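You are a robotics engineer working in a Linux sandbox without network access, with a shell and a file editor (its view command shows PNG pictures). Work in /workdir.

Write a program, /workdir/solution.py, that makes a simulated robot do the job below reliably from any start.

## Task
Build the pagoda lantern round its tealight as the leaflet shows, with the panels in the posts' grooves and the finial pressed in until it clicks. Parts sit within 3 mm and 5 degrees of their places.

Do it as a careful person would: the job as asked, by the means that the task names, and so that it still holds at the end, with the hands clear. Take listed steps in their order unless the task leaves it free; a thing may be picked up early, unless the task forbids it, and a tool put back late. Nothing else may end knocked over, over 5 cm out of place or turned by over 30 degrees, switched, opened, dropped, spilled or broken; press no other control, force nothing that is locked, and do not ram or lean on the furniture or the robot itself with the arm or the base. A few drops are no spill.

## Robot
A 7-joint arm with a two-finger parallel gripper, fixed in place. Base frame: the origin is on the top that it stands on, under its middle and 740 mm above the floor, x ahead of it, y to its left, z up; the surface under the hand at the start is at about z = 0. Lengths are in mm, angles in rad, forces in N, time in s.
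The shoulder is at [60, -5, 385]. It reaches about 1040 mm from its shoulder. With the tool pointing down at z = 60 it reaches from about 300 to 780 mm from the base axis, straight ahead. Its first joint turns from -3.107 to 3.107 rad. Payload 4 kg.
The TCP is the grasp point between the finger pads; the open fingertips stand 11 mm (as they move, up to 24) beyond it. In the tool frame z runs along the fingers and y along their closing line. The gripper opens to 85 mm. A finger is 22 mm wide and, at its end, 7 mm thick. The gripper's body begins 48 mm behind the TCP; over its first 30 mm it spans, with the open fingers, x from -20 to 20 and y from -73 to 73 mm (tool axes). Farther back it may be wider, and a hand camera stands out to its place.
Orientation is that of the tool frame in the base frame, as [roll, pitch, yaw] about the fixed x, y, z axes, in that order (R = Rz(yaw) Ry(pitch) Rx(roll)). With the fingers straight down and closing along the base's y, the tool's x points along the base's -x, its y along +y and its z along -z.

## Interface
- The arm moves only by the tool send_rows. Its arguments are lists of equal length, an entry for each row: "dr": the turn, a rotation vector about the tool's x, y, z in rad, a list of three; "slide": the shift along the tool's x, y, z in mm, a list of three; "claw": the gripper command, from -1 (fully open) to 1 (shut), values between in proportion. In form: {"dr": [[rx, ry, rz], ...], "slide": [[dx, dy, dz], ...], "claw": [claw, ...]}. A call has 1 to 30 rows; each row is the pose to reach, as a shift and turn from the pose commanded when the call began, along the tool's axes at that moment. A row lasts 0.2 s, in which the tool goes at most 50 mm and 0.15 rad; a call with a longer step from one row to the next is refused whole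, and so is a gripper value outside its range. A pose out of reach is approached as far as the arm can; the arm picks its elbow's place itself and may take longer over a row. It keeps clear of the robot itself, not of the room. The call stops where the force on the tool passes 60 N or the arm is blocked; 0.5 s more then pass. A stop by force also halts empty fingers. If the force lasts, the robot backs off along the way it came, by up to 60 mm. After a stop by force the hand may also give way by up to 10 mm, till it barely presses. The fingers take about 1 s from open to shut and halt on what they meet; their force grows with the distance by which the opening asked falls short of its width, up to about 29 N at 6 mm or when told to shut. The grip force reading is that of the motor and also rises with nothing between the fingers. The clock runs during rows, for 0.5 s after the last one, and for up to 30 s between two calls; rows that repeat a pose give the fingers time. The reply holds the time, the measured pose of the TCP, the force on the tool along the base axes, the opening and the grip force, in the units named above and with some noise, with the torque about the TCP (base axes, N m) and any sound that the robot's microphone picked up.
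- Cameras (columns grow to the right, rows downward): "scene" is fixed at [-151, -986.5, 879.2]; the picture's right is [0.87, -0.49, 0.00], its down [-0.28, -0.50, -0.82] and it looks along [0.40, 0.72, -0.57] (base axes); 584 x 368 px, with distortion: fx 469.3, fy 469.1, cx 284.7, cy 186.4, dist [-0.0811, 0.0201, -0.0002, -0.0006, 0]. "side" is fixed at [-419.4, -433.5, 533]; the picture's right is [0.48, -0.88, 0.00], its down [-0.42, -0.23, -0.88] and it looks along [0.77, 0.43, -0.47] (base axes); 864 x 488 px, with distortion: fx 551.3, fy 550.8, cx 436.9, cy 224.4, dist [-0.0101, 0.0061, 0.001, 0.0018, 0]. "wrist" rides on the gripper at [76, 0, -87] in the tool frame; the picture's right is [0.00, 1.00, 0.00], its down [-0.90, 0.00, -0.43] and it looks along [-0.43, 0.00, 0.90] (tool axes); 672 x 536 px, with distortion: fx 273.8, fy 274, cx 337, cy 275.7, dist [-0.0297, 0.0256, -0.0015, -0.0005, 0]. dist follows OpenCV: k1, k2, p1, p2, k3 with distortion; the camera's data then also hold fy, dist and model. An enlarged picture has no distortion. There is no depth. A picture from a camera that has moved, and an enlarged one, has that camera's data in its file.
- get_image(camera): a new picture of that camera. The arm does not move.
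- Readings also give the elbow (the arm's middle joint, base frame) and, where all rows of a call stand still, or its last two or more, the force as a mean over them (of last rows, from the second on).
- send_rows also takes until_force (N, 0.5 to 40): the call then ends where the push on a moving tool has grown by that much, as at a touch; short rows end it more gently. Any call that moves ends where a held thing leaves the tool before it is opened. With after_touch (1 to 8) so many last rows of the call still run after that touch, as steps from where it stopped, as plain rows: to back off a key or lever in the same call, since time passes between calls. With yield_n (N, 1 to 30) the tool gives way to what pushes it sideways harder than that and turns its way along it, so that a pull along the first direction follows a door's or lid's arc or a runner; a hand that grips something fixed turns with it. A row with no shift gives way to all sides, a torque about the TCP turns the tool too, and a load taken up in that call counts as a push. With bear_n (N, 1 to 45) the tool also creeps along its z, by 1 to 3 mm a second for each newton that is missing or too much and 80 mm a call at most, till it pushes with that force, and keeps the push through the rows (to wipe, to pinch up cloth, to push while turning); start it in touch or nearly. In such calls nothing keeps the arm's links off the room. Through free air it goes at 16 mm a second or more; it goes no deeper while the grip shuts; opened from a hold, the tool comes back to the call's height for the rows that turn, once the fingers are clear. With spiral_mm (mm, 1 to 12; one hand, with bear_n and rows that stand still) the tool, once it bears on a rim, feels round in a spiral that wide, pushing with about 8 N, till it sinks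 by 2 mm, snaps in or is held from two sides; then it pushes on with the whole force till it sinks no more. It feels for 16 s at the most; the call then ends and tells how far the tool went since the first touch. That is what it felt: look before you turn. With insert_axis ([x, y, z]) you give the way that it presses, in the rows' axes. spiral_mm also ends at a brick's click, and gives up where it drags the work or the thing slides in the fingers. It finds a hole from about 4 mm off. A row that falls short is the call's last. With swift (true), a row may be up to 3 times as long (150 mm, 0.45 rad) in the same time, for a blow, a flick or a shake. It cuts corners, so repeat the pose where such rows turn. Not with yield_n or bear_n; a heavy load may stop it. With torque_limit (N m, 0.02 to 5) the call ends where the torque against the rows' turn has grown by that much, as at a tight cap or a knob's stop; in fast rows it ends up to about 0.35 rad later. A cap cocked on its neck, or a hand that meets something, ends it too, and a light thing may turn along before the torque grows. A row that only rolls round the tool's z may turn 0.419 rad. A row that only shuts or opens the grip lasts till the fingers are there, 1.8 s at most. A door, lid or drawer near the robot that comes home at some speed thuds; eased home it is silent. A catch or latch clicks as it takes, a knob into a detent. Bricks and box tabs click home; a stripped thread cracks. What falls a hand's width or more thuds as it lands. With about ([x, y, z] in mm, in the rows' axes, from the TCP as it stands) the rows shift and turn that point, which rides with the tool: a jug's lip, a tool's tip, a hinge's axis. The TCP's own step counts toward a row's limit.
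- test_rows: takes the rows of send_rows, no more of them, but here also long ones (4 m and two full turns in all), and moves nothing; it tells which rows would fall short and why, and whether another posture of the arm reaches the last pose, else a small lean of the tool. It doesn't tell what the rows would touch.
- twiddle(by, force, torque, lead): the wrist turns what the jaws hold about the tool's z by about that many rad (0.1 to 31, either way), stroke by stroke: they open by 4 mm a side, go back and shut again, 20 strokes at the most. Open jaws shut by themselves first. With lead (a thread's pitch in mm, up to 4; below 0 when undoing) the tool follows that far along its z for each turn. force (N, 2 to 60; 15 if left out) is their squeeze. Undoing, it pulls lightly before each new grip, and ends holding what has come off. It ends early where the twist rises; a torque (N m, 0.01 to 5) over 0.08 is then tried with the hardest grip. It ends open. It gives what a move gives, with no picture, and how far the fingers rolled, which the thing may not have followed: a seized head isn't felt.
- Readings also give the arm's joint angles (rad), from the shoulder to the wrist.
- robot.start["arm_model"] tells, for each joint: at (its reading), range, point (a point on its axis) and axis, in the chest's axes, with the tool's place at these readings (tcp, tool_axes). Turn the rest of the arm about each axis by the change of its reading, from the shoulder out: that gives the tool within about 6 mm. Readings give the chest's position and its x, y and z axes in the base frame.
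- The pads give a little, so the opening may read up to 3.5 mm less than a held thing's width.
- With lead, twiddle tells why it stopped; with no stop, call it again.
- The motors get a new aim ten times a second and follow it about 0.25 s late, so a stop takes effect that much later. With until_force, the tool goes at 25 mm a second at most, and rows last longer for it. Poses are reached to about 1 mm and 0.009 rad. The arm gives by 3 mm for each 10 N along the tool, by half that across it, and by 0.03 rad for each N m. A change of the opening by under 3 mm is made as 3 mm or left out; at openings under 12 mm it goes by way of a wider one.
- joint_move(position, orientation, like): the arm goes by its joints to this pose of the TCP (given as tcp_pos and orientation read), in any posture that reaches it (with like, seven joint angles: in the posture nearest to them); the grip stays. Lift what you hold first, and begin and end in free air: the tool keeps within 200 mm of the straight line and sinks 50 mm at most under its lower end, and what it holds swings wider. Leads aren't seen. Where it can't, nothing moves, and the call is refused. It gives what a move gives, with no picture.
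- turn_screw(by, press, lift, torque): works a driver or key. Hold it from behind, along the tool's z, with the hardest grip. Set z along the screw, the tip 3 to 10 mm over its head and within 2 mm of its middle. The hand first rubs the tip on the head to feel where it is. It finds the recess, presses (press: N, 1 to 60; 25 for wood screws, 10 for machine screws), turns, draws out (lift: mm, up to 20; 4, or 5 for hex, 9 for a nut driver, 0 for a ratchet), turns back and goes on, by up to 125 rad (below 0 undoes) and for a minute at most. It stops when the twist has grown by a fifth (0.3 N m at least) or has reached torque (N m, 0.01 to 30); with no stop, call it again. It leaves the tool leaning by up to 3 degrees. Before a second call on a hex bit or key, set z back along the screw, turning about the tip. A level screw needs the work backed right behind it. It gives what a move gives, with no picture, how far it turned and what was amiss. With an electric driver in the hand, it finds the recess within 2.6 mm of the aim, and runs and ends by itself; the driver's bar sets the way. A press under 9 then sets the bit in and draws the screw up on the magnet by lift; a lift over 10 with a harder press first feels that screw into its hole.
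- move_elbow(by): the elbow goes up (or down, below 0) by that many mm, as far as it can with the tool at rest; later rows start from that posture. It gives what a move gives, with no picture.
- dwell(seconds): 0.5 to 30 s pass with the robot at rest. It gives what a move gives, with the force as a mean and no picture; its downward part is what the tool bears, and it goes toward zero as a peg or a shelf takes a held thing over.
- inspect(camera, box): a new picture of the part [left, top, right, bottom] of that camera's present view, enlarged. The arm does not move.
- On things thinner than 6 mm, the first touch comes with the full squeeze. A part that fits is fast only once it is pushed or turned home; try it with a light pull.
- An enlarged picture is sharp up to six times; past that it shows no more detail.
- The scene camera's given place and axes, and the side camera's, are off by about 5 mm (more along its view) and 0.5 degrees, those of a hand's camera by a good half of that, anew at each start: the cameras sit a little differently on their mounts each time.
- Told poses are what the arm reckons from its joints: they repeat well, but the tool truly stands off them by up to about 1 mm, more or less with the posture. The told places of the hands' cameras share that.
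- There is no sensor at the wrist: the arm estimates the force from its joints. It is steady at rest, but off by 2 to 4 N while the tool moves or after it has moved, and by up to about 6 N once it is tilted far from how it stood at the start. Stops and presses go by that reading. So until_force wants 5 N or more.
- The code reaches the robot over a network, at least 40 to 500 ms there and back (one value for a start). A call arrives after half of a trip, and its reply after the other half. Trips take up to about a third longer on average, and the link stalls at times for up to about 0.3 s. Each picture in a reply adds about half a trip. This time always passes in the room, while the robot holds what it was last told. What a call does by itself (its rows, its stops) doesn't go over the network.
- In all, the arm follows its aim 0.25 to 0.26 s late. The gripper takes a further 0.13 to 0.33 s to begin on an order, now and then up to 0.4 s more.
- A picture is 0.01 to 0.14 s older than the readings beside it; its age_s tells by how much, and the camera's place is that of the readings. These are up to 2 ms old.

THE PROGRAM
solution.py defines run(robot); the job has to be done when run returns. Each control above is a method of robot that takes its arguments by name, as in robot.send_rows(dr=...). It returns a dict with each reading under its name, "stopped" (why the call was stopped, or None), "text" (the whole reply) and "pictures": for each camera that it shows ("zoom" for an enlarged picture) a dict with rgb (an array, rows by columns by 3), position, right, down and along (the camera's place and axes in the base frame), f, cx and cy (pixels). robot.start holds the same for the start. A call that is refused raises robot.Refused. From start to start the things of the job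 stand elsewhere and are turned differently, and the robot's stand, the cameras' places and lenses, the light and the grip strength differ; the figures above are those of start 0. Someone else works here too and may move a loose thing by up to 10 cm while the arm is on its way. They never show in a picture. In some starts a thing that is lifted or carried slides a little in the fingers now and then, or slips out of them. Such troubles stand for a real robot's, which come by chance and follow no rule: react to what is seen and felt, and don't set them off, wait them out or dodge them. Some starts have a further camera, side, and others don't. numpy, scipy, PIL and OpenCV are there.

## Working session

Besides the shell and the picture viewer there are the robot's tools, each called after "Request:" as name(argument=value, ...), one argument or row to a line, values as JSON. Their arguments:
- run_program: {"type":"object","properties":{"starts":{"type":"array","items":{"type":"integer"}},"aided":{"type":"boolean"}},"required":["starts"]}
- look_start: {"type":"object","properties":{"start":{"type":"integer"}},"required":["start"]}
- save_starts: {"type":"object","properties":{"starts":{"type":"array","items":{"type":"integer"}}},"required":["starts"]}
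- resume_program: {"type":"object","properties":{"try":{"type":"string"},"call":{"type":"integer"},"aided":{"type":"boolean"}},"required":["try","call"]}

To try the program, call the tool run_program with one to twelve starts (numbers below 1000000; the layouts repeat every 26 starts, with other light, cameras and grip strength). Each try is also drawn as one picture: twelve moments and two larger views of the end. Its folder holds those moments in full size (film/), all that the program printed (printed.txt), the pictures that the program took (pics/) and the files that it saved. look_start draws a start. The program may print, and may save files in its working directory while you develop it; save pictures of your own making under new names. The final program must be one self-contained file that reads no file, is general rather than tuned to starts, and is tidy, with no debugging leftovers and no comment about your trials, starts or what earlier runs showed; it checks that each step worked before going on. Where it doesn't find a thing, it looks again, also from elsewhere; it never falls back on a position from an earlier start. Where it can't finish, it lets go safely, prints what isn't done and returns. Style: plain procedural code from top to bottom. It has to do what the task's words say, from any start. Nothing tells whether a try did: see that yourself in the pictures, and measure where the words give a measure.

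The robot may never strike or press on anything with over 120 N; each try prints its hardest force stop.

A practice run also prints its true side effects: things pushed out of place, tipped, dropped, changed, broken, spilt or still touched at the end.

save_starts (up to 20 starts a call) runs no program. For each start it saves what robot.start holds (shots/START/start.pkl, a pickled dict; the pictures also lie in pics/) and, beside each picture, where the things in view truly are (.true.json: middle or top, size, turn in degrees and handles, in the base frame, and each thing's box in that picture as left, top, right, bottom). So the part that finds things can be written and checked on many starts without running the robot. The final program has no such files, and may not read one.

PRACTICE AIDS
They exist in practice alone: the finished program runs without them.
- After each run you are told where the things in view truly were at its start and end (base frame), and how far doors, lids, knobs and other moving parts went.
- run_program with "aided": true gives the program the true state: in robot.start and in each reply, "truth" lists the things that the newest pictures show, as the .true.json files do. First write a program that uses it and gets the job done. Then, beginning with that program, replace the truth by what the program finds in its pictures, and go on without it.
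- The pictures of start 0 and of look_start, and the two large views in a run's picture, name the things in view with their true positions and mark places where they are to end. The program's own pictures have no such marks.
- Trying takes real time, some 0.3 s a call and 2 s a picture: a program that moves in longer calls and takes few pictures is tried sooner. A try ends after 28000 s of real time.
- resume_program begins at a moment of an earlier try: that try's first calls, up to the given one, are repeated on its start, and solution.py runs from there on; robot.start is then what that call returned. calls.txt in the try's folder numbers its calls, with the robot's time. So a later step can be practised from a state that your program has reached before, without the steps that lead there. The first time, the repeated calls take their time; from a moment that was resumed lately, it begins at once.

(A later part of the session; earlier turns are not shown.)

```bash
cd /workdir && cat dev/src/70_handle.py
```

```text
# ---------------------------------------------------------------- taking parts
# A pinch: the point on the part between the pads, how far toward the part's foot the fingertips
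# may go from there, the part's width, the openings asked before and for the grip, the turn of the
# closing line from the part's y, and how far short of its seat the part is let go. The tealight
# is a thin cup that the full squeeze would dent.

Pinch = namedtuple('Pinch', 'point room width opening grip turn short', defaults=(0, 0, 0))
PINCH = {'tealight': Pinch(13 * Z, 5.5, 38, 48, 34.5), 'post': Pinch(103 * Z, 30, 16, 26),
         'panel': Pinch(86 * Z, 30, 3, 13), 'large roof': Pinch(49 * Z, 7.5, 54, 64),
         'upper storey': Pinch(38 * Z, 20, 42, 52), 'small roof': Pinch(40 * Z, 7, 24, 34),
         'finial': Pinch(FINIAL_BALL * Z, 10, 21.6, 44, short=3)}
SKEW_PINCH = {'upper storey': Pinch(38 * Z, 20, 58, 68), 'finial': PINCH['finial']}
FALLEN_PINCH = {'post': [Pinch(z * Z, 30, 16, 26) for z in (110, 86, 70)],
                'panel': [Pinch(z * Z, 30, PANEL_WIDTH, 85, turn=90, short=129 - z) for z in (84, 66)]}
LEANS = (0, *(s * lean for lean in (8, *range(16, 71, 6)) for s in (1, -1)))
PAD_POINTS = np.array([(0, inward) for inward in np.arange(11, 4, -0.5)] + [(s * across, 4.5) for across in range(1, 9) for s in (1, -1)])
Way = namedtuple('Way', 'cost thing pose pinch pick goal')


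def backed(hands, distance):
    return hands @ pose(z=-distance)


def overreach(hand, down, room):
    """By how much the fingertips pass the room in that direction, for each of the pad points."""
    x, _, z = down @ hand[:3, :3]
    return np.maximum(11 * abs(x) - PAD_POINTS[:, 0] * x + PAD_POINTS[:, 1] * z - room, 0)


def grasps(name, T, pinch, skews=(0,)):
    """The poses of the hand at which it could pinch a part at T, the part's poses in the hand, and
    how unhandy each is. A part that is pinched at a skew is taken to turn square to the pads."""
    point = apply(T, pinch.point)
    height = point[2] - RACK_TOP * (outline(name, T)[:, 2].min() > RACK_TOP - 6)
    axes = np.array([(T @ variant @ pose(yaw=pinch.turn))[:3, 1] for variant in variants(name)])
    axes = axes[np.abs(axes[:, 2]) < np.clip(np.abs(axes[:, 2]).min() + 0.2, 0.45 * (MODELS[name]['turns'] > 0), 0.72)]
    hands, grips, costs = [], [], []
    for skew, axis, lean in product(skews, axes, LEANS):
        roll = -np.degrees(np.arcsin(axis[2]))
        hand = pose(*point, heading(axis) + 90 + skew, 0, 180 + roll) @ pose(pitch=-lean)
        table = overreach(hand, -Z, height - min(1.5, height - 2) - abs(axis[2]) * (pinch.width / 2 + 10))
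        foot = overreach(hand, -T[:3, 2], pinch.room)
        best = np.argmin(10 * table + foot)
        across, inward = PAD_POINTS[best]
        hands.append(raised(hand, max(table[best], foot[best] * (tilt(T) < 30))) @ pose(-across, 0, inward - fingertip(pinch.width)))
        grips.append(inv(hands[-1]) @ pose(*point, skew) @ pose(*-point) @ T)
        costs.append(0.3 * abs(lean) + 0.5 * abs(skew) + 0.5 * abs(roll))
    return np.array(hands).reshape(-1, 4, 4), np.array(grips).reshape(-1, 4, 4), np.array(costs)


def trouble(hands, thing, pinch, rise):
    """How awkward it is to work on the thing at each of these poses and to leave; infinite where it can't be done."""
    cost = np.full(len(hands), np.inf)
    stages = [hands, backed(hands, 25), backed(hands, 50), pose(z=rise) @ hands]
    reach = np.min([slack(stage) for stage in stages], axis=0)
    good, balls = (reach > 0) & (hands[:, 2, 2] < 0), hand_balls(pinch.opening)
    if good.any():
        tips = np.vstack([balls[:FINGER_BALLS], hand_balls(pinch.width)[:FINGER_BALLS]])
        fingers = np.min([clearance(stage[good], tips, (thing,)) for stage in stages], axis=0)
        body = np.min([clearance(stage[good], balls[FINGER_BALLS:], (thing,)) for stage in stages], axis=0)
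        spin = np.degrees(np.abs(posture(hands[good])[0][:, 6]))
        cost[good] = np.where((fingers > 0.3) & (body > 2), 0.4 * np.maximum(30 - reach[good], 0) + 0.02 * spin
                              + np.maximum(16 - body, 0) + np.maximum(6 - fingers, 0), np.inf)
    return cost


def place_trouble(goals, grips, thing, pinch, rise):
    """The same for putting the thing down, by grip and goal. A view along a long part shows it poorly."""
    hands = (pose(z=pinch.short) @ np.array(goals)[None] @ inv(grips)[:, None])
    cost, level = np.full(hands.shape[:2], np.inf), np.abs(hands[..., 2, 1]) < 0.2
    hands = hands[level]
    if len(hands):
        slant = np.degrees(np.arccos(np.clip(-hands[:, 2, 2], -1, 1)))
        end_on = (thing['name'] in ('post', 'panel')) & (hands[:, 2, 0] > 0.5)
        cost[level] = trouble(hands, thing, pinch, rise) + 0.3 * slant + 0.3 * np.maximum(slant - 60, 0) + 12 * end_on
    return cost


def holds_on(thing, skewed=False):
    """The ways to take a thing where it is: its pose, a pinch, and the hand's poses, grips and costs."""
    name, poses = thing['name'], [thing['pose']]
    pinches = [(PINCH[name], (0,))]
    if name in LENGTH and tilt(thing['pose']) > 45:
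        poses.append(end_for_end(name, thing['pose']))
    if tilt(thing['pose']) > 15:
        pinches += [(pinch, (0,)) for pinch in FALLEN_PINCH.get(name, ())]
    if skewed and name in SKEW_PINCH:
        pinches.append((SKEW_PINCH[name], (11, -11, 22, -22, 33, -33, 45, -45)))
    holds = []
    for T, (pinch, skews) in product(poses, pinches):
        picks, grips, cost = grasps(name, T, pinch, skews)
        if len(picks):
            cost += trouble(picks, thing, pinch, 30 if in_rack(thing) else 8) + 8 * (pinch is not PINCH[name])
            for failed in thing.get('failed', ()):
                cost += 25 * (norm((picks[:, :3, :3] - failed[:3, :3]).reshape(-1, 9)) < 0.45)
            good = cost < np.inf
            holds += [(T, pinch, picks[good], grips[good], cost[good])] * bool(good.any())
    return holds


def accessible(hand, balls, thing):
    """Whether a route leads to that pose from high over the table."""
    high = from_polar(np.array([(np.clip(polar(hand)[0], -50, 50), 420, 400, 0, 0, 0)]))[0]
    return route(high, hand, balls, (thing,)) is not None


def plan(thing, holds, goals, rise):
    """The best way to bring a thing to one of the goals, or None. An awkward one is checked for a route."""
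    ways = []
    for T, pinch, picks, grips, cost in holds:
        cost = cost[:, None] + place_trouble(goals, grips, thing, pinch, rise)
        for pick, goal in zip(*np.unravel_index(np.argsort(cost, axis=None)[:8], cost.shape)):
            over = raised(goals[goal], rise) @ inv(grips[pick])
            balls = np.vstack([hand_balls(pinch.width), part_balls(thing['name'], grips[pick])])
            if cost[pick, goal] < 30 or (cost[pick, goal] < np.inf and accessible(over, balls, thing)):
                ways.append(Way(cost[pick, goal], thing, T, pinch, picks[pick], goal))
                log('plan', thing['name'], 'cost', cost[pick, goal], 'pick', polar(picks[pick]).round(), 'place', polar(over).round())
                break
    return min(ways, key=lambda way: way.cost, default=None)


def squared(name, pinch, grip):
    """The pose in the hand that a part has taken as the pads shut on it, unless it has jammed askew."""
    point = apply(grip, pinch.point)
    axis = max(((grip @ variant @ pose(yaw=pinch.turn))[:3, 1] for variant in variants(name)), key=lambda a: a[1])
    jammed = name == 'upper storey' and S['gap'] > PINCH[name].width + 2
    return pose(point[0], 0, point[2]) @ twist(np.r_[0, 0, 0, turn_between(axis, Y) * (not jammed)]) @ pose(*-point) @ grip


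def pinching(name, pinch):
    return max(PINCH[name].width - 4, 1.2) < S['gap'] < pinch.width + 2 and S['reply']['grasp_force'] > 2.5


def holding():
    """Whether the part is still between the fingers. One that is not is let out of the reckoning."""
    thing = S['held']
    if thing is not None and not pinching(thing['name'], S['pinch']):
        log('LOST', thing['name'], desc(S['hand']), 'true', true_of(thing))
        thing['pose'], S['held'] = S['hand'] @ S['grip'], None
    return S['held'] is not None


def lift():
    """Draw the held part up till it is clear of what it stood in, or as far as the stand allows."""
    thing, start = S['held'], S['aim']
    up = (start @ S['grip'])[:3, 2] if 3 < tilt(start @ S['grip']) < 40 else Z
    rises = np.r_[4:25:4, 30:120:8]
    hands, balls = np.array([shifted(start, rise * up) for rise in rises]), load_balls()[0]
    under = (stand_distance(apply(start, balls[:, :3]) + rises[:, None, None] * up) - balls[:, 3]).min(axis=1) < 5
    free = (clearance(hands, part_balls(thing['name'], S['grip']), (thing,)) > 7) & (rises >= 16)
    follow(hands[:min(free.argmax() + 1 if free.any() else 7, max(under.argmax(), 1) if under.any() else len(hands))])


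def take(way):
    """Pinch a thing and lift it. Gives 'held', 'gone' if it is not where it was, or 'failed'."""
    _, thing, T, pinch, pick, _ = way
    name, offset, thing['pose'] = thing['name'], inv(T) @ pick, T
    top = outline(name, T)[:, 2].max()
    lowest = apply(pick, [(x, 0, fingertip(pinch.opening)) for x in (-11, 11)])[:, 2].min()
    back = min((top + 10 - lowest) / -pick[2, 2], 50)
    thing.setdefault('failed', []).append(pick)
    set_gap(pinch.opening)
    if not travel(backed(pick, back)):
        log('NO ROUTE to pick', polar(S['hand']).round())
        return 'failed'
    T, share = measure(thing, snap(outline(name, T, 8)), 2, 3)
    log('take', name, desc(T), 'moved', untwist(inv(thing['pose']) @ T)[:3], share, 'true', true_of(thing))
    if share < 0.45:
        return 'gone'
    thing['pose'] = T
    pick = T @ offset
    go(backed(pick, back))
    stopped = follow(np.concatenate([line(S['aim'], backed(pick, 5), 5), line(backed(pick, 5), pick, 1.7)]), until_force=8)
    if not stopped or norm(S['hand'][:3, 3] - pick[:3, 3]) < 2:
        set_gap(pinch.grip)
        log('gap', S['gap'], S['reply']['grasp_force'], untwist(inv(pick) @ S['hand'])[:3])
        if pinching(name, pinch):
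            S.update(held=thing, pinch=pinch, grip=squared(name, pinch, inv(S['hand']) @ T))
            thing['failed'] = []
            lift()
            return 'held' if holding() else 'gone'
    log('TAKE FAILED', stopped, untwist(inv(pick) @ S['hand'])[:3])
    set_gap(pinch.opening)
    go(backed(pick, back), 10)
    return 'failed'


# ---------------------------------------------------------------- putting parts in place

DITHER = [(0, 0), (0, 0), (0, 0), (1, 0), (-1, 0), (0, 0.8), (0, -0.8), (2, 0), (-2, 0), (3, 0), (-3, 0), (0, 1.6), (0, -1.6)]
OUTCOME = {True: 'placed', False: 'failed', None: 'gone'}


def see_held(pic, felt=False):
    """Measure how the held part sits in the fingers, in which it may have slid down. If the height of its
    foot was felt, only a much better match overrules that. Gives the share of it seen and whether it has slid."""
    thing = S['held']
    name, expected = thing['name'], S['hand'] @ S['grip']
    pads, foot = (pose(*apply(expected, point), heading(S['hand'][:3, 1]) - 90) for point in (S['pinch'].point, 0 * Z))
    squeezed = S['hand'] @ np.diag([1, min(S['gap'] / PINCH[name].width, 1), 1, 1]) @ S['grip']
    tries = [(slide, pads, (0.5, 0.3, 2, 0.3, 0.8, 0.4), -0.02 * (slide < 0)) for slide in (0, -5, -10, -15)]
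    tries += [(0, pads, (3, 0.5, 6, 0.5, 7, 1), -0.1)]
    tries += [(0, foot, (2, 0.3, 0.5, 0.3, 2, 0.4), 0.2), (0, foot, (3, 0.5, 0.6, 0.5, 7, 1), 0.1)] * felt
    fits = [fit([pic], name, raised(squeezed, slide), raised(frame, slide), spread, in_the_way(thing)) for slide, frame, spread, _ in tries]
    best = np.argmax([found[1] + favour for found, (*_, favour) in zip(fits, tries)])
    T, share, frame = fits[best][0] @ inv(squeezed) @ expected, fits[best][1], tries[best][1]
    d = untwist(inv(frame) @ T @ inv(expected) @ frame)
    log('held', name, d[:3], np.degrees(d[3:]), share, np.array([found[1] for found in fits]))
    if share > 0.45:
        S['grip'], thing['pose'] = inv(S['hand']) @ T, T
    return share, bool(share > 0.45 and frame is pads and abs(d[2]) > 2)


def move_lantern(base, T):
    """Take it that this part of the lantern stands at T, and the rest of the lantern with it."""
    change = T @ inv(base['pose'])
    for thing in S['things']:
        if thing.get('built'):
            thing['pose'] = change @ thing['pose']


def see_base(pic, base):
    """Measure the part of the lantern that takes the next one. False if it is not where it was."""
    T, share = measure(base, pic, 1.5, 1.0)
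    log('base', base['name'], desc(T), untwist(inv(base['pose']) @ T)[:3], share)
    if share > 0.45:
        move_lantern(base, T)
    return share > 0.45


def find_lantern():
    """Look for the lantern from above, as it may have been moved."""
    top = (built('large roof') or built('plinth'))[0]
    standing = [thing for thing in S['things'] if thing.get('built')]
    for spin in (0, 80, -80):
        if look_down_on(middle(top), 330, spin):
            pic = snap()
            everything, S['things'] = S['things'], [thing for thing in S['things'] if not thing.get('built')]
            poses = [T for _, T in guesses([pic], top['name'], 3, middle(top), 160, top['pose'][2, 3])]
            S['things'] = everything
            for T in [top['pose']] + poses:
                T = min((T @ variant for variant in variants(top['name'])), key=lambda V: norm(untwist(inv(top['pose']) @ V)[3:]))
                T, share = measure(dict(name=top['name'], pose=T), snap(outline(top['name'], T, 14)), 4, 6, (0,), standing)
                log('lantern', desc(T), share)
                if share > 0.55:
                    move_lantern(top, T)
                    return True
    return False


def see_posts(pic):
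    for post in built('post'):
        T, share, _ = fit([pic], 'post', post['pose'], post['pose'] @ pose(z=16), (0.3, 0.3, 0.15, 0.5, 0.5, 1.5), in_the_way(post))
        log('  post top', apply(inv(built('plinth')[0]['pose']) @ T, POST_LENGTH * Z), share)
        if share > 0.6:
            post['pose'] = T


def entry_pose(name, seat):
    """Where a part must be as it enters. The posts' heads lead the panels and the large roof."""
    if name not in ('panel', 'large roof'):
        return seat
    heads = np.array([apply(inv(seat) @ post['pose'], POST_LENGTH * Z)[:2] for post in built('post')])
    if name == 'panel':
        heads = heads[np.abs(heads[:, 1]) < 20]
    due = np.sign(heads) * SOCKET_AT * (1, name != 'panel')
    yaw = (due[:, 0] * heads[:, 1] - due[:, 1] * heads[:, 0]).sum() / (due ** 2).sum()
    return seat @ pose(*heads.mean(axis=0), 0, np.degrees(yaw))


def lower(entry, seat, depth):
    """Line the held part up over its place and lower it till it touches. Gives the height of its
    foot over the seat."""
    out = inv(S['grip'])
    above = max((S['aim'] @ S['grip'])[2, 3] - entry[2, 3] - depth, 12)
    go(raised(entry, depth + above) @ out, 15)
    follow([raised(entry, depth + height) @ out for height in np.r_[above - 4:10:-4, 9, 7, 5.5, 4.5]], until_force=7)
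    e = untwist(inv(entry) @ S['hand'] @ S['grip'])  # dev
    log('  lined up', e[:2], np.degrees(e[3:]))
    heights = np.r_[np.arange(depth + 3.5, depth - 3, -0.8), np.arange(depth - 3, 3, -4.8), np.arange(min(3, depth - 3), -4, -1)]
    way = untwist(inv(entry) @ seat)
    hands = np.array([raised(entry @ twist(way * np.clip(1 - h / depth, 0, 1)), h) @ out for h in heights if h > S['pinch'].short - 7])
    for force in (6, 12):
        stopped = follow(hands[min((hands[:, 2, 3] > S['aim'][2, 3]).sum(), len(hands) - 1):], until_force=force)
        e = untwist(inv(seat) @ S['hand'] @ S['grip'])
        log('  lowered', e[:3], np.degrees(e[3:]), bool(stopped), S['reply']['wrist_force'])
        if not (stopped and 2 < e[2] < depth - 3 and holding()):
            break
    return e[2]


def let_go():
    """Open the fingers and draw them back till they are clear of the part."""
    thing, opening = S['held'], S['pinch'].opening
    thing['pose'], S['held'] = S['hand'] @ S['grip'], None
    points = apply(S['grip'], box_edges(hull(thing['name']), 5))
    between = points[np.abs(points[:, 0]) < 16, 2]
    set_gap(opening)
    go(backed(S['aim'], max(36, fingertip(0) + 4 - between.min(initial=0))), 6)


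def seated(thing, seat, least):
    """Look whether a part sits in its place: True, False, or None if less than that share of it is seen there."""
    name = thing['name']
    for again in (False, True):
        if again and not look_down_on(apply(seat, PINCH[name].point), 220):
            break
        pic, frame = snap(outline(name, seat, 8)), seat @ pose(*PINCH[name].point / 2)
        T, share, _ = fit([pic], name, seat, frame, (0.8, 0.8, 1, 0.8, 0.8, 1), in_the_way(thing))
        if share < 0.7:
            other = fit([pic], name, seat, frame, (3, 3, 5, 6, 6, 4), in_the_way(thing))
            T, share = other[:2] if other[1] > share + 0.15 else (T, share)
        off = inv(seat) @ T
        log('placed', name, desc(off), share, 'true', true_of(dict(thing, pose=T)))
        if share > least:
            thing['pose'] = T
            return bool(norm(off[:2, 3]) < 2.8 and off[2, 3] < (7 if name == 'finial' else 2.8)
                        and tilt(off) < {'post': 4.5, 'finial': 12}.get(name, 2.5))
    return None


def put(base, local, depth, view):
    """Put the held part on its base at that pose in the base's frame; it goes in by depth. Where its
    height in the fingers is in doubt, its foot is first set on the rim to feel that; a roof's is seen well.
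    Gives 'placed', 'gone' if the part is lost, or 'failed'."""
    thing = S['held']
    name, doubt, felt = thing['name'], False, False
    for dither in DITHER:
        over = raised(base['pose'] @ local, depth + view[2]) @ inv(S['grip'])
        away, outward = np.cross(over[:3, 1], Z), base['pose'][:3, :2] @ local[:2, 3] / SOCKET_AT
        aside = view[0] * away + view[1] * outward
        there = any(travel(shifted(over, part * aside)) for part in (1, 0.5, 0) if holding())
        if not holding():
            return 'gone'
        if not there:
            log('NO ROUTE to place', polar(S['hand']).round())
            return 'failed'
        thing['pose'] = S['hand'] @ S['grip']
        pic = snap(np.vstack([outline(name, thing['pose'], 3), outline(base['name'], base['pose'], 3)]))
        share, slid = see_held(pic, felt)
        felt = felt and not slid
        doubt = (doubt or slid or share < 0.45) and not ('roof' in name and share > 0.65)
        base_hidden = S['pinch'].width == PANEL_WIDTH
        if not base_hidden and not see_base(pic, base):
            before = base['pose']
            if not find_lantern():
                return 'failed' if holding() else 'gone'
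            if norm(before[:3, 3] - base['pose'][:3, 3]) > 3 or not travel(over):
                continue
        if name in ('panel', 'large roof'):
            see_posts(pic)
        feeling = doubt and not felt
        seat, on_rim = base['pose'] @ local, 5 * feeling * over[:3, 1]
        entry = shifted(entry_pose(name, seat), dither[0] * away + dither[1] * over[:3, 1])
        S['clicked'] = False
        height = lower(shifted(entry, on_rim), shifted(seat, on_rim), depth)
        if not holding():
            return OUTCOME[seated(thing, seat, 0.68)]
        if not feeling and height < (depth - 2.5 if felt else max(depth - 10, 2.5 + S['pinch'].short)):
            let_go()
            return OUTCOME[seated(thing, seat, 0.5)]
        log('MISSED', name, height, 'feeling' * feeling)
        doubt, felt = True, bool(feeling or height > depth - 2.5)
        if felt:
            S['grip'] = inv(S['hand']) @ raised(S['hand'] @ S['grip'], depth - height)
        go(raised(S['aim'], view[2] + (0 if felt else depth - height)), 3)
    return 'failed'


def press_home(finial):
    """Press the finial's tip down with a shut fingertip till it clicks."""
    set_gap(0)
    for _ in range(3):
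        if S['clicked']:
            break
        tip = apply(finial['pose'], 48 * Z)
        bearing = heading(tip - SHOULDER)
        hands = [hand_pose(tip, bearing + spin, lean) @ pose(0, 3.5, -fingertip(0))
                 for lean in (0, 8, -8, 16, -16) for spin in (0, 45, -45, 90, -90, 135, -135)]
        if not first_clear([raised(T, 22) for T in hands], 8):
            return False
        over = inv(finial['pose']) @ raised(S['aim'], -22)
        T, share, _ = fit([snap(outline('finial', finial['pose'], 12))], 'finial', finial['pose'], finial['pose'],
                          (0.8, 0.8, 1, 1.5, 1.5, 0.01), in_the_way(finial))
        log('finial', desc(T), share)
        touch = shifted(finial['pose'] @ over, (apply(T, 48 * Z) - tip) * (share > 0.5))
        go(raised(touch, 6), 5)
        go(raised(touch, -8), 1, until_force=6)
        log('touch', S['hand'][:3, 3] - touch[:3, 3], S['reply']['wrist_force'])
        start = S['aim']
        for depth in np.arange(3, 18, 2.0):
            if S['reply']['wrist_force'][2] > (25 if S['clicked'] else 48) or go(raised(start, -depth), 1):
                break
            log('press', depth, S['hand'][:3, 3] - touch[:3, 3], S['reply']['wrist_force'], S['clicked'])
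        go(raised(touch, 22), 4)
    return S['clicked']
```

```bash
cd /workdir && cat dev/src/80_run.py dev/src/89_log.py dev/droptest2.py dev/build.sh dev/final.sh dev/after.sh dev/ev.sh
```

```text
# ---------------------------------------------------------------- the job
# A step: the part, what it goes on, its poses there, how deep it goes in, and how far back, outward
# and up from its way in it is held so that the hand's camera sees both clearly.

POSTS = [pose(yaw=90 * k) @ pose(SOCKET_AT, SOCKET_AT, SOCKET_FLOOR) for k in range(4)]
PANELS = [pose(yaw=90 * k) @ pose(0, SOCKET_AT, PLINTH_TOP) for k in range(4)]
POST_TOP = SOCKET_FLOOR + POST_LENGTH
STEPS = ([('tealight', 'plinth', [pose(z=RECESS_FLOOR)], PLINTH_TOP - RECESS_FLOOR, (0, 0, 22))]
         + [('post', 'plinth', POSTS, PLINTH_TOP - SOCKET_FLOOR, (20, 0, 16))] * 4
         + [('panel', 'plinth', PANELS, POST_TOP - PLINTH_TOP, (15, 36, 30))] * 4
         + [('large roof', 'plinth', [pose(z=POST_TOP - 7)], 7, (70, 0, 25)),
            ('upper storey', 'large roof', [pose(z=45)], 9, (10, 0, 22)),
            ('small roof', 'upper storey', [pose(z=43)], 7, (55, 0, 20)),
            ('finial', 'small roof', [pose(z=35)], 10, (0, 0, 16))])


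def begin(robot):
    S.clear()
    S.update(robot=robot, claw=-1.0, held=None, clicked=False, things=[], racks=[], wide=[], filled=np.ones(MAP_CELLS, bool),
             table=np.zeros(MAP_CELLS[:2], bool), model=robot.start['arm_model'])
    S['filled'][box_distance(grid_points(CELL, 80), np.eye(4), STAND) < 50] = False
    note(dict(robot.start, **{'joint angles': S['model']['at']}))
    shots = robot.start['pictures']
    S['mount'] = S['told mount'] = inv(S['hand']) @ camera_pose(shots['wrist'])
    S['lens'] = picture(shots['wrist'], True)
    S['fixed'] = [picture(shots[name], False) for name in shots if name != 'wrist']
    for pic in S['fixed']:
        pic['wood'] = wood_colour(pic)
    map_walls(S['fixed'])
    carve(S['fixed'])
    draw_in()
    S['wood'] = wood_colour(snap())


def find_kit():
    """Find the plinth, set the hand's camera right by it, and find the parts. False if there is no plinth."""
    pics = survey()
    find('plinth', 1, pics)
    for _ in range(4):
        plinth = loose('plinth')
        if plinth and calibrate(plinth[0]):
            plinth[0]['built'] = True
            break
        find_again('plinth', plinth[0]['pose'][:3, 3] if plinth else None)
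    else:
        return False
    for name, count in KIT.items():
        if name != 'plinth':
            find(name, count, pics)
    carve(S['fixed'] + S['wide'])
    make_room(built('plinth')[0])
    return True


def look_round(thing):
    """Map what stands near a thing, the wooden holder included."""
    if look_down_on(middle(thing), 300):
        pic = wide_picture()
        if not loose('holder'):
            find('holder', 1, [pic], middle(thing), 150)


def free_spots(thing):
    """Points on bare table with room for a thing, the nearest first."""
    size = norm(np.ptp(outline(thing['name'], np.eye(4)), axis=0)[:2 if 'roof' in thing['name'] else 3]) / 2
    ground = grid_points(40).reshape(-1, 3)
    ground = ground[(np.abs(norm(ground - SHOULDER * (1, 1, 0)) - 440) < 140) & (ground[:, 0] > 100)]
    rings = [ground + (r * np.cos(a), r * np.sin(a), 18) for r in (0, size / 2 + 15, size + 30) for a in np.arange(8) * np.pi / 4]
    ground = ground[room_at(np.array(rings), np.zeros(len(ground)), (thing,)).min(axis=0) > 12]
    return ground[np.argsort(norm(ground - middle(thing)))]


def rests_at(spot, rests):
    """The poses in which a part lies on that spot in one of these ways."""
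    return [pose(*spot, yaw) @ rest for rest in rests for yaw in range(0, 360, 30)]


def alike(name, poses):
    """Those poses and the ones that look the same."""
    poses = poses + [end_for_end(name, T) for T in poses if name in LENGTH]
    return [T @ variant for T in poses for variant in variants(name)]


def set_down(T):
    """Put the held part on the table at that pose. False if it is still held."""
    thing, out = S['held'], inv(S['grip'])
    if travel(raised(T, 30) @ out) and holding():
        see_held(snap(outline(thing['name'], S['hand'] @ S['grip'], 8)))
        out = inv(S['grip'])
        follow([raised(T, h) @ out for h in np.r_[25:5:-5, 5:-8:-1]], until_force=6)
        height = (S['hand'] @ S['grip'])[2, 3] - T[2, 3]
        log('set down', height)
        if holding() and height < 10:
            let_go()
            thing['pose'] = T
        elif holding():
            go(raised(S['aim'], 25), 5)
    return not holding()


def shift(thing, goals, rise):
    """Move a thing that can't be brought to its goal as it lies to a spot from which it can."""
    name, holds, way = thing['name'], holds_on(thing, True), None
    forget([thing])
    for spot, rest in product(free_spots(thing)[:60:4] if holds else (), LIES[name]):
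        there = [dict(name=name, pose=T) for T in rests_at(spot, [rest])]
        onward = sorted(filter(None, (plan(other, holds_on(other), goals, rise) for other in there)), key=lambda way: way.cost)
        onward = alike(name, [way.thing['pose'] for way in onward if way.cost < onward[0].cost + 25][:8])
        way = plan(thing, holds, onward, 30) if onward else None
        if way:
            break
    S['things'].append(thing)
    outcome = take(way) if way else None
    if outcome == 'held':
        set_down(onward[way.goal])
    return outcome


def put_back(thing):
    """Set the held part down on a free spot."""
    for spot in free_spots(thing)[:40:4]:
        poses = alike(thing['name'], rests_at(spot, LIES[thing['name']]))
        cost = place_trouble(poses, S['grip'][None], thing, S['pinch'], 30)[0]
        if not holding() or (cost.min() < np.inf and set_down(poses[cost.argmin()])):
            break


def build(name, base_name, places, depth, view):
    """Take one part of a kind and put it in one of the places that are still empty."""
    base = built(base_name)[0]
    places = [local for local in places if all(norm((base['pose'] @ local - other['pose'])[:3, 3]) > 15 for other in built(name))]
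    options = [local @ variant for local in places for variant in variants(name)]
    thing, looked, rise = None, False, depth + view[2]
    for _ in range(8):
        if not loose(name) and not find_again(name, None):
            return False
        if name in ('tealight', 'finial') and not looked:
            looked = True
            look_round(loose(name)[0])
        goals = [base['pose'] @ option for option in options]
        parts = [part for part in loose(name) if part is thing] or loose(name)
        way = min(filter(None, (plan(part, holds_on(part), goals, rise) for part in parts)), key=lambda way: way.cost, default=None)
        if not way and not looked:
            looked = True
            look_round(parts[0])
            look_round(base)
            continue
        thing = way.thing if way else parts[0]
        outcome = take(way) if way else shift(thing, goals, rise)
        if outcome is None:
            return False
        if way and outcome == 'held':
            outcome = put(base, options[way.goal], depth, view)
        if outcome == 'placed':
            thing['built'] = True
            return True
        if holding():
            put_back(thing)
            if holding():
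                return False
            find_lantern()
        if outcome == 'gone':
            find_again(name, middle(thing) * (1, 1, 0))
    return False


def site_trouble(T):
    """How awkward the worst of the lantern's lower parts is to place with the plinth at T."""
    worst = 0
    for name, _, places, depth, view in STEPS[1], STEPS[5], STEPS[9]:
        _, grips, cost = grasps(name, np.eye(4), PINCH[name])
        cost = cost[:, None] + place_trouble([T @ local for local in places], grips, dict(name=name), PINCH[name], depth + view[2])
        worst = max(worst, cost.min(axis=0).max())
    return worst


def fingertip_poses(point, leans):
    """Poses of the shut hand that have its lowest corner level with the point and its tips round it."""
    bearing = heading(point - SHOULDER)
    return np.array([hand_pose(point + 11 * np.sin(np.radians(abs(lean))) * Z, bearing + spin, lean) @ pose(z=-fingertip(0))
                     for lean in leans for spin in (0, 30, -30, 60, -60, 90, -90, 120, -120, 150, -150)])


def make_room(plinth):
    """Where the robot's stand leaves no room to build, slide the plinth a little, by a fingertip in its recess."""
    everything, S['things'] = S['things'], [thing for thing in S['things'] if thing is not plinth]
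    rim = apply(plinth['pose'], [(x, y, 20) for x in (-68, 0, 68) for y in (-68, 0, 68)])
    now, best = site_trouble(plinth['pose']), None
    for distance in (40, 80, 120):
        moves = [pose(yaw=a)[:3, 0] * distance for a in range(0, 360, 20)] if now > 45 and not best else ()
        moves = [d for d in moves if room_at(np.vstack([rim + d / 2, rim + d]), np.zeros(18)).min() > 12]
        best = min(filter(lambda p: p[0] < min(now - 20, 80), ((site_trouble(shifted(plinth['pose'], d)), d) for d in moves)),
                   key=lambda p: p[0], default=best)
    S['things'] = everything
    log('site', now, best)
    if best:
        d = best[1] * (1 + 10 / norm(best[1]))
        hands = fingertip_poses(apply(plinth['pose'], (RECESS_FLOOR + 1.5) * Z), (0, 12, -12, 22, -22, 30, -30))
        cost = sum(trouble(pose(*end) @ hands, plinth, Pinch(Z, 0, 0, 0), 30) for end in (0 * d, d))
        set_gap(0)
        if cost.min() < np.inf and travel(raised(hands[cost.argmin()], 25)):
            go(hands[cost.argmin()], 4, until_force=7)
            log('in recess', S['hand'][:3, 3] - hands[cost.argmin()][:3, 3], S['reply']['wrist_force'])
            go(shifted(S['aim'], d), 4, until_force=28)
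            log('slid', S['hand'][:3, 3] - hands[cost.argmin()][:3, 3], S['reply']['wrist_force'])
            go(raised(S['aim'], 30), 6)
            plinth['pose'] = shifted(plinth['pose'], best[1])
        set_gap(85)
        find_lantern()


def withdraw():
    """Lower whatever is still held till it rests and let it go; then take the hand up and away."""
    if holding():
        foot = outline(S['held']['name'], S['hand'] @ S['grip'])[:, 2].min()
        go(raised(S['aim'], -foot - 3), 4, until_force=6)
        let_go()
    bearing = polar(S['hand'])[0]
    first_clear(from_polar(np.array([(bearing * share, 400, 440, 0, 0, 0) for share in (1, 0.5, 0)])))


def finish(steps):
    """Carry out the steps in their order. Gives what is left undone."""
    for done, step in enumerate(steps):
        checkpoint(len([t for t in S['things'] if t.get('built')]))  # dev
        if not build(*step):
            return 'not in place: ' + ', '.join(left[0] for left in steps[done:])
    checkpoint(len([t for t in S['things'] if t.get('built')]))  # dev
    return None if press_home(built('finial')[0]) else 'the finial was not heard to click'


def run(robot):
    robot = Counted(robot)  # dev
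    begin(robot)
    try:
        undone = finish(STEPS) if find_kit() else 'the plinth was not found, so nothing is built'
    except (robot.Refused, ArithmeticError, LookupError, ValueError) as error:
        undone = f'the lantern is unfinished, as the work broke off with {error!r}'
    withdraw()
    report()  # dev
    print('Not done: ' + undone if undone else 'The lantern is built and the finial clicked.')


def desc(T):
    return np.r_[T[:3, 3], Rotation.from_matrix(T[:3, :3]).as_euler('xyz', degrees=True)].round(2)


def log(*a):
    import time
    np.set_printoptions(suppress=True, linewidth=200, precision=2)
    print('[%d %.0f %.0f]' % (getattr(S.get('robot'), 'calls', 0), S.get('reply', {}).get('clock', 0), time.process_time()),
          *[round(float(v), 2) if isinstance(v, (float, np.floating)) else v for v in a], file=open('log.txt', 'a'), flush=True)


KNOWN = ('stopped', 'text', 'clock', 'tcp_pos', 'orientation', 'wrist_force', 'ft_torque', 'finger_gap', 'grasp_force', 'joint angles', 'elbow',
         "joints allow a turn about the tool's z of", 'chest position', 'chest axes', 'truth', 'pictures', 'taken', 'mean force', 'stops so far',
         'hardest press of base, trunk or arm so far')


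def true_of(thing):
    key = thing['name'].split()[-1] if 'roof' not in thing['name'] else thing['name']
    found = [t for t in S.get('truth') or [] if key in t['name']]
    if not found:
        return None
    t = min(found, key=lambda t: norm(np.array(t['centre']) - middle(thing)))
    return t['centre'], t['yaw'], t['tilt'], t['foot_top_z']


class Counted:
    def __init__(self, robot, calls=0):
        self.robot, self.calls, self.start, self.Refused = robot, calls, robot.start, robot.Refused

    def __getattr__(self, name):
        def call(**k):
            r = getattr(self.robot, name)(**k)
            self.calls += 1
            if 'joint angles' in r:
                print(self.calls, name, np.round(r['tcp_pos']), np.round(r['joint angles'], 2), r['finger_gap'], r['grasp_force'], file=open('joints.txt', 'a'))
            if r.get('truth'):
                S['truth'] = r['truth']
            extra = {key: v for key, v in r.items() if key not in KNOWN and not key.startswith('stopped in') and 'times; it' not in key}
            if (r.get('stopped') and 'as much as was asked' not in r['stopped']) or (extra and name != 'move_elbow'):
                log('REPLY', name, r.get('stopped'), extra)
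            return r
        return call


def checkpoint(tag):
    import pickle
    slim = lambda p: {k: (v.astype(np.uint8) if k == 'rgb' else v) for k, v in p.items() if k in ('rgb', 'f', 'centre', 'told', 'hand', 'gap', 'wood')}
    state = {k: v for k, v in S.items() if k not in ('robot', 'distance', 'wide', 'fixed', 'lens', 'filled', 'reply', 'pinch')}
    state.update(filled=np.packbits(S['filled']), lens=slim(S['lens']), calls=S['robot'].calls, reply={k: v for k, v in S['reply'].items() if k != 'pictures'})
    import gzip
    pickle.dump(state, gzip.open('state_%s_%d.pkl.gz' % (tag, S['robot'].calls), 'wb', 1))


def restore(path):
    import pickle, gzip
    S.clear()
    S.update(pickle.load(gzip.open(path, 'rb')))
    S['filled'] = np.unpackbits(S['filled'])[:np.prod(MAP_CELLS)].reshape(MAP_CELLS).astype(bool)
    S['lens']['rgb'] = S['lens']['rgb'].astype(np.float32)
    S['wide'], S['fixed'] = [], []
    S.setdefault('clicked', False)
    carve([])


plain_fit = fit


def fit(pics, name, T, prior, spread, others=(), coarse=True):
    import pickle, sys
    found = plain_fit(pics, name, T, prior, spread, others, coarse)
    if 'robot' in S:
        frames = [sys._getframe(k).f_code.co_name for k in (1, 2, 3, 4)]
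        record = dict(pic={k: pics[0][k] for k in ('f', 'centre', 'told', 'hand', 'gap')}, args=(name, T, prior, spread, others, coarse), found=found[:2],
                      frames=frames, mount=S['mount'], wood=S['wood'], calls=S['robot'].calls, true=true_of(dict(name=name, pose=found[0])))
        pickle.dump(record, open('fits.pkl', 'ab'))
    return found


def report():
    import resource
    log('END rss', resource.getrusage(resource.RUSAGE_SELF).ru_maxrss // 1000)


def keep_scene(name, pics, point):
    if 'robot' in S:
        S['scene'] = (name, [slimmed(p) for p in pics], point, S.get('truth'))
        checkpoint('scene')
        del S['scene']


plain_put, DROPPED = put, []


def drop_list():
    rng = np.random.default_rng(int(abs(S['robot'].start['tcp_pos'][0] * 10 + S['robot'].start['tcp_pos'][1] * 7)))
    return rng, DROPS(rng)


DROPS = lambda rng: [('panel', int(rng.integers(4))), (str(rng.choice(['large roof', 'upper storey', 'small roof', 'finial'])), 0)]


def put(base, local, depth, view):
    name = S['held']['name']
    key = (name, len(built(name)))
    rng, drops = drop_list()
    if key in drops and key not in DROPPED and holding():
        DROPPED.append(key)
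        hands = route(S['hand'], raised(base['pose'] @ local, depth + view[2]) @ inv(S['grip']), *load_balls())
        if hands is not None:
            share = rng.uniform(0.15, 0.95, 2)[len(DROPPED) % 2]
            leg = hands[:max(1, int(share * len(hands)))]
            while len(leg):
                count = safe_rows(leg)
                follow(leg[:count]); mind_elbow(); leg = leg[count:]
            S['claw'] = -1.0
            follow([S['aim']] * 5)
            log('NOTE dropped', key, share, S['hand'][:3, 3].round())
    return plain_put(base, local, depth, view)
#!/bin/bash
# usage: build.sh [extra files]  -> solution.py
cd /workdir; cat dev/src/[0-9]*.py "$@" > solution.py; python3 -m py_compile solution.py && wc -l solution.py
#!/bin/bash
# strips the dev lines -> solution.py
cd /workdir; python3 - <<'P'
import glob,re,ast
src=''.join(open(f).read() for f in sorted(glob.glob('dev/src/[0-9]*.py')) if '89_log' not in f)
lines=[l for l in src.split('\n') if not re.match(r'\s*log\(',l) and not l.endswith('# dev')]
open('solution.py','w').write('\n'.join(lines).rstrip('\n')+'\n')
tree=ast.parse(open('solution.py').read())
names={n.id for n in ast.walk(tree) if isinstance(n,ast.Name) and isinstance(n.ctx,ast.Load)}
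for f in tree.body:
    if isinstance(f,ast.FunctionDef):
        if f.name not in names and f.name!='run': print('unused def',f.name)
        st={n.id for n in ast.walk(f) if isinstance(n,ast.Name) and isinstance(n.ctx,ast.Store)}|{a.arg for a in f.args.args}
        ld={n.id for n in ast.walk(f) if isinstance(n,ast.Name) and isinstance(n.ctx,ast.Load)}
        if st-ld-{'_'}: print('unused in',f.name,st-ld-{'_'})
    elif isinstance(f,ast.Assign):
        for n in ast.walk(f):
            if isinstance(n,ast.Name) and isinstance(n.ctx,ast.Store) and n.id not in names: print('unused const',n.id)
for bad in ('desc','log','true_of','checkpoint','open'):
    if bad in names: print('LEFT',bad)
P
python3 -m py_compile solution.py && wc -l solution.py
#!/bin/bash
# usage: after.sh run_start n [k] -> the n log lines after the k-th forced drop or loss
sed 's/  */ /g; s/the commanded pose is now.*one//' /workdir/runs/$1/log.txt | awk -v k=${3:-1} '/NOTE dropped/{c++} c>=k' | grep -vE "post top|lined up|\] fallen |\] survey|examine holder|REPLY send_rows None" | cut -c1-${W:-165} | head -n $2
#!/bin/bash
# usage: ev.sh run  -> notable events of each start
for d in /workdir/runs/$1_start*; do echo "== $(basename $d) $(tail -n1 $d/log.txt | cut -c1-40) | $(tail -n1 $d/printed.txt | cut -c1-100)"; grep -E "LOST|MISSED|NO ROUTE|TAKE FAILED|REPLY|lantern|set down|NOTE" $d/log.txt | grep -vE "'heard': 'snap'|None \{'hardest press|as much as was asked" | sed 's/  */ /g; s/the commanded pose now.*got//' | cut -c1-${W:-170} | head -n ${2:-8}; done
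```

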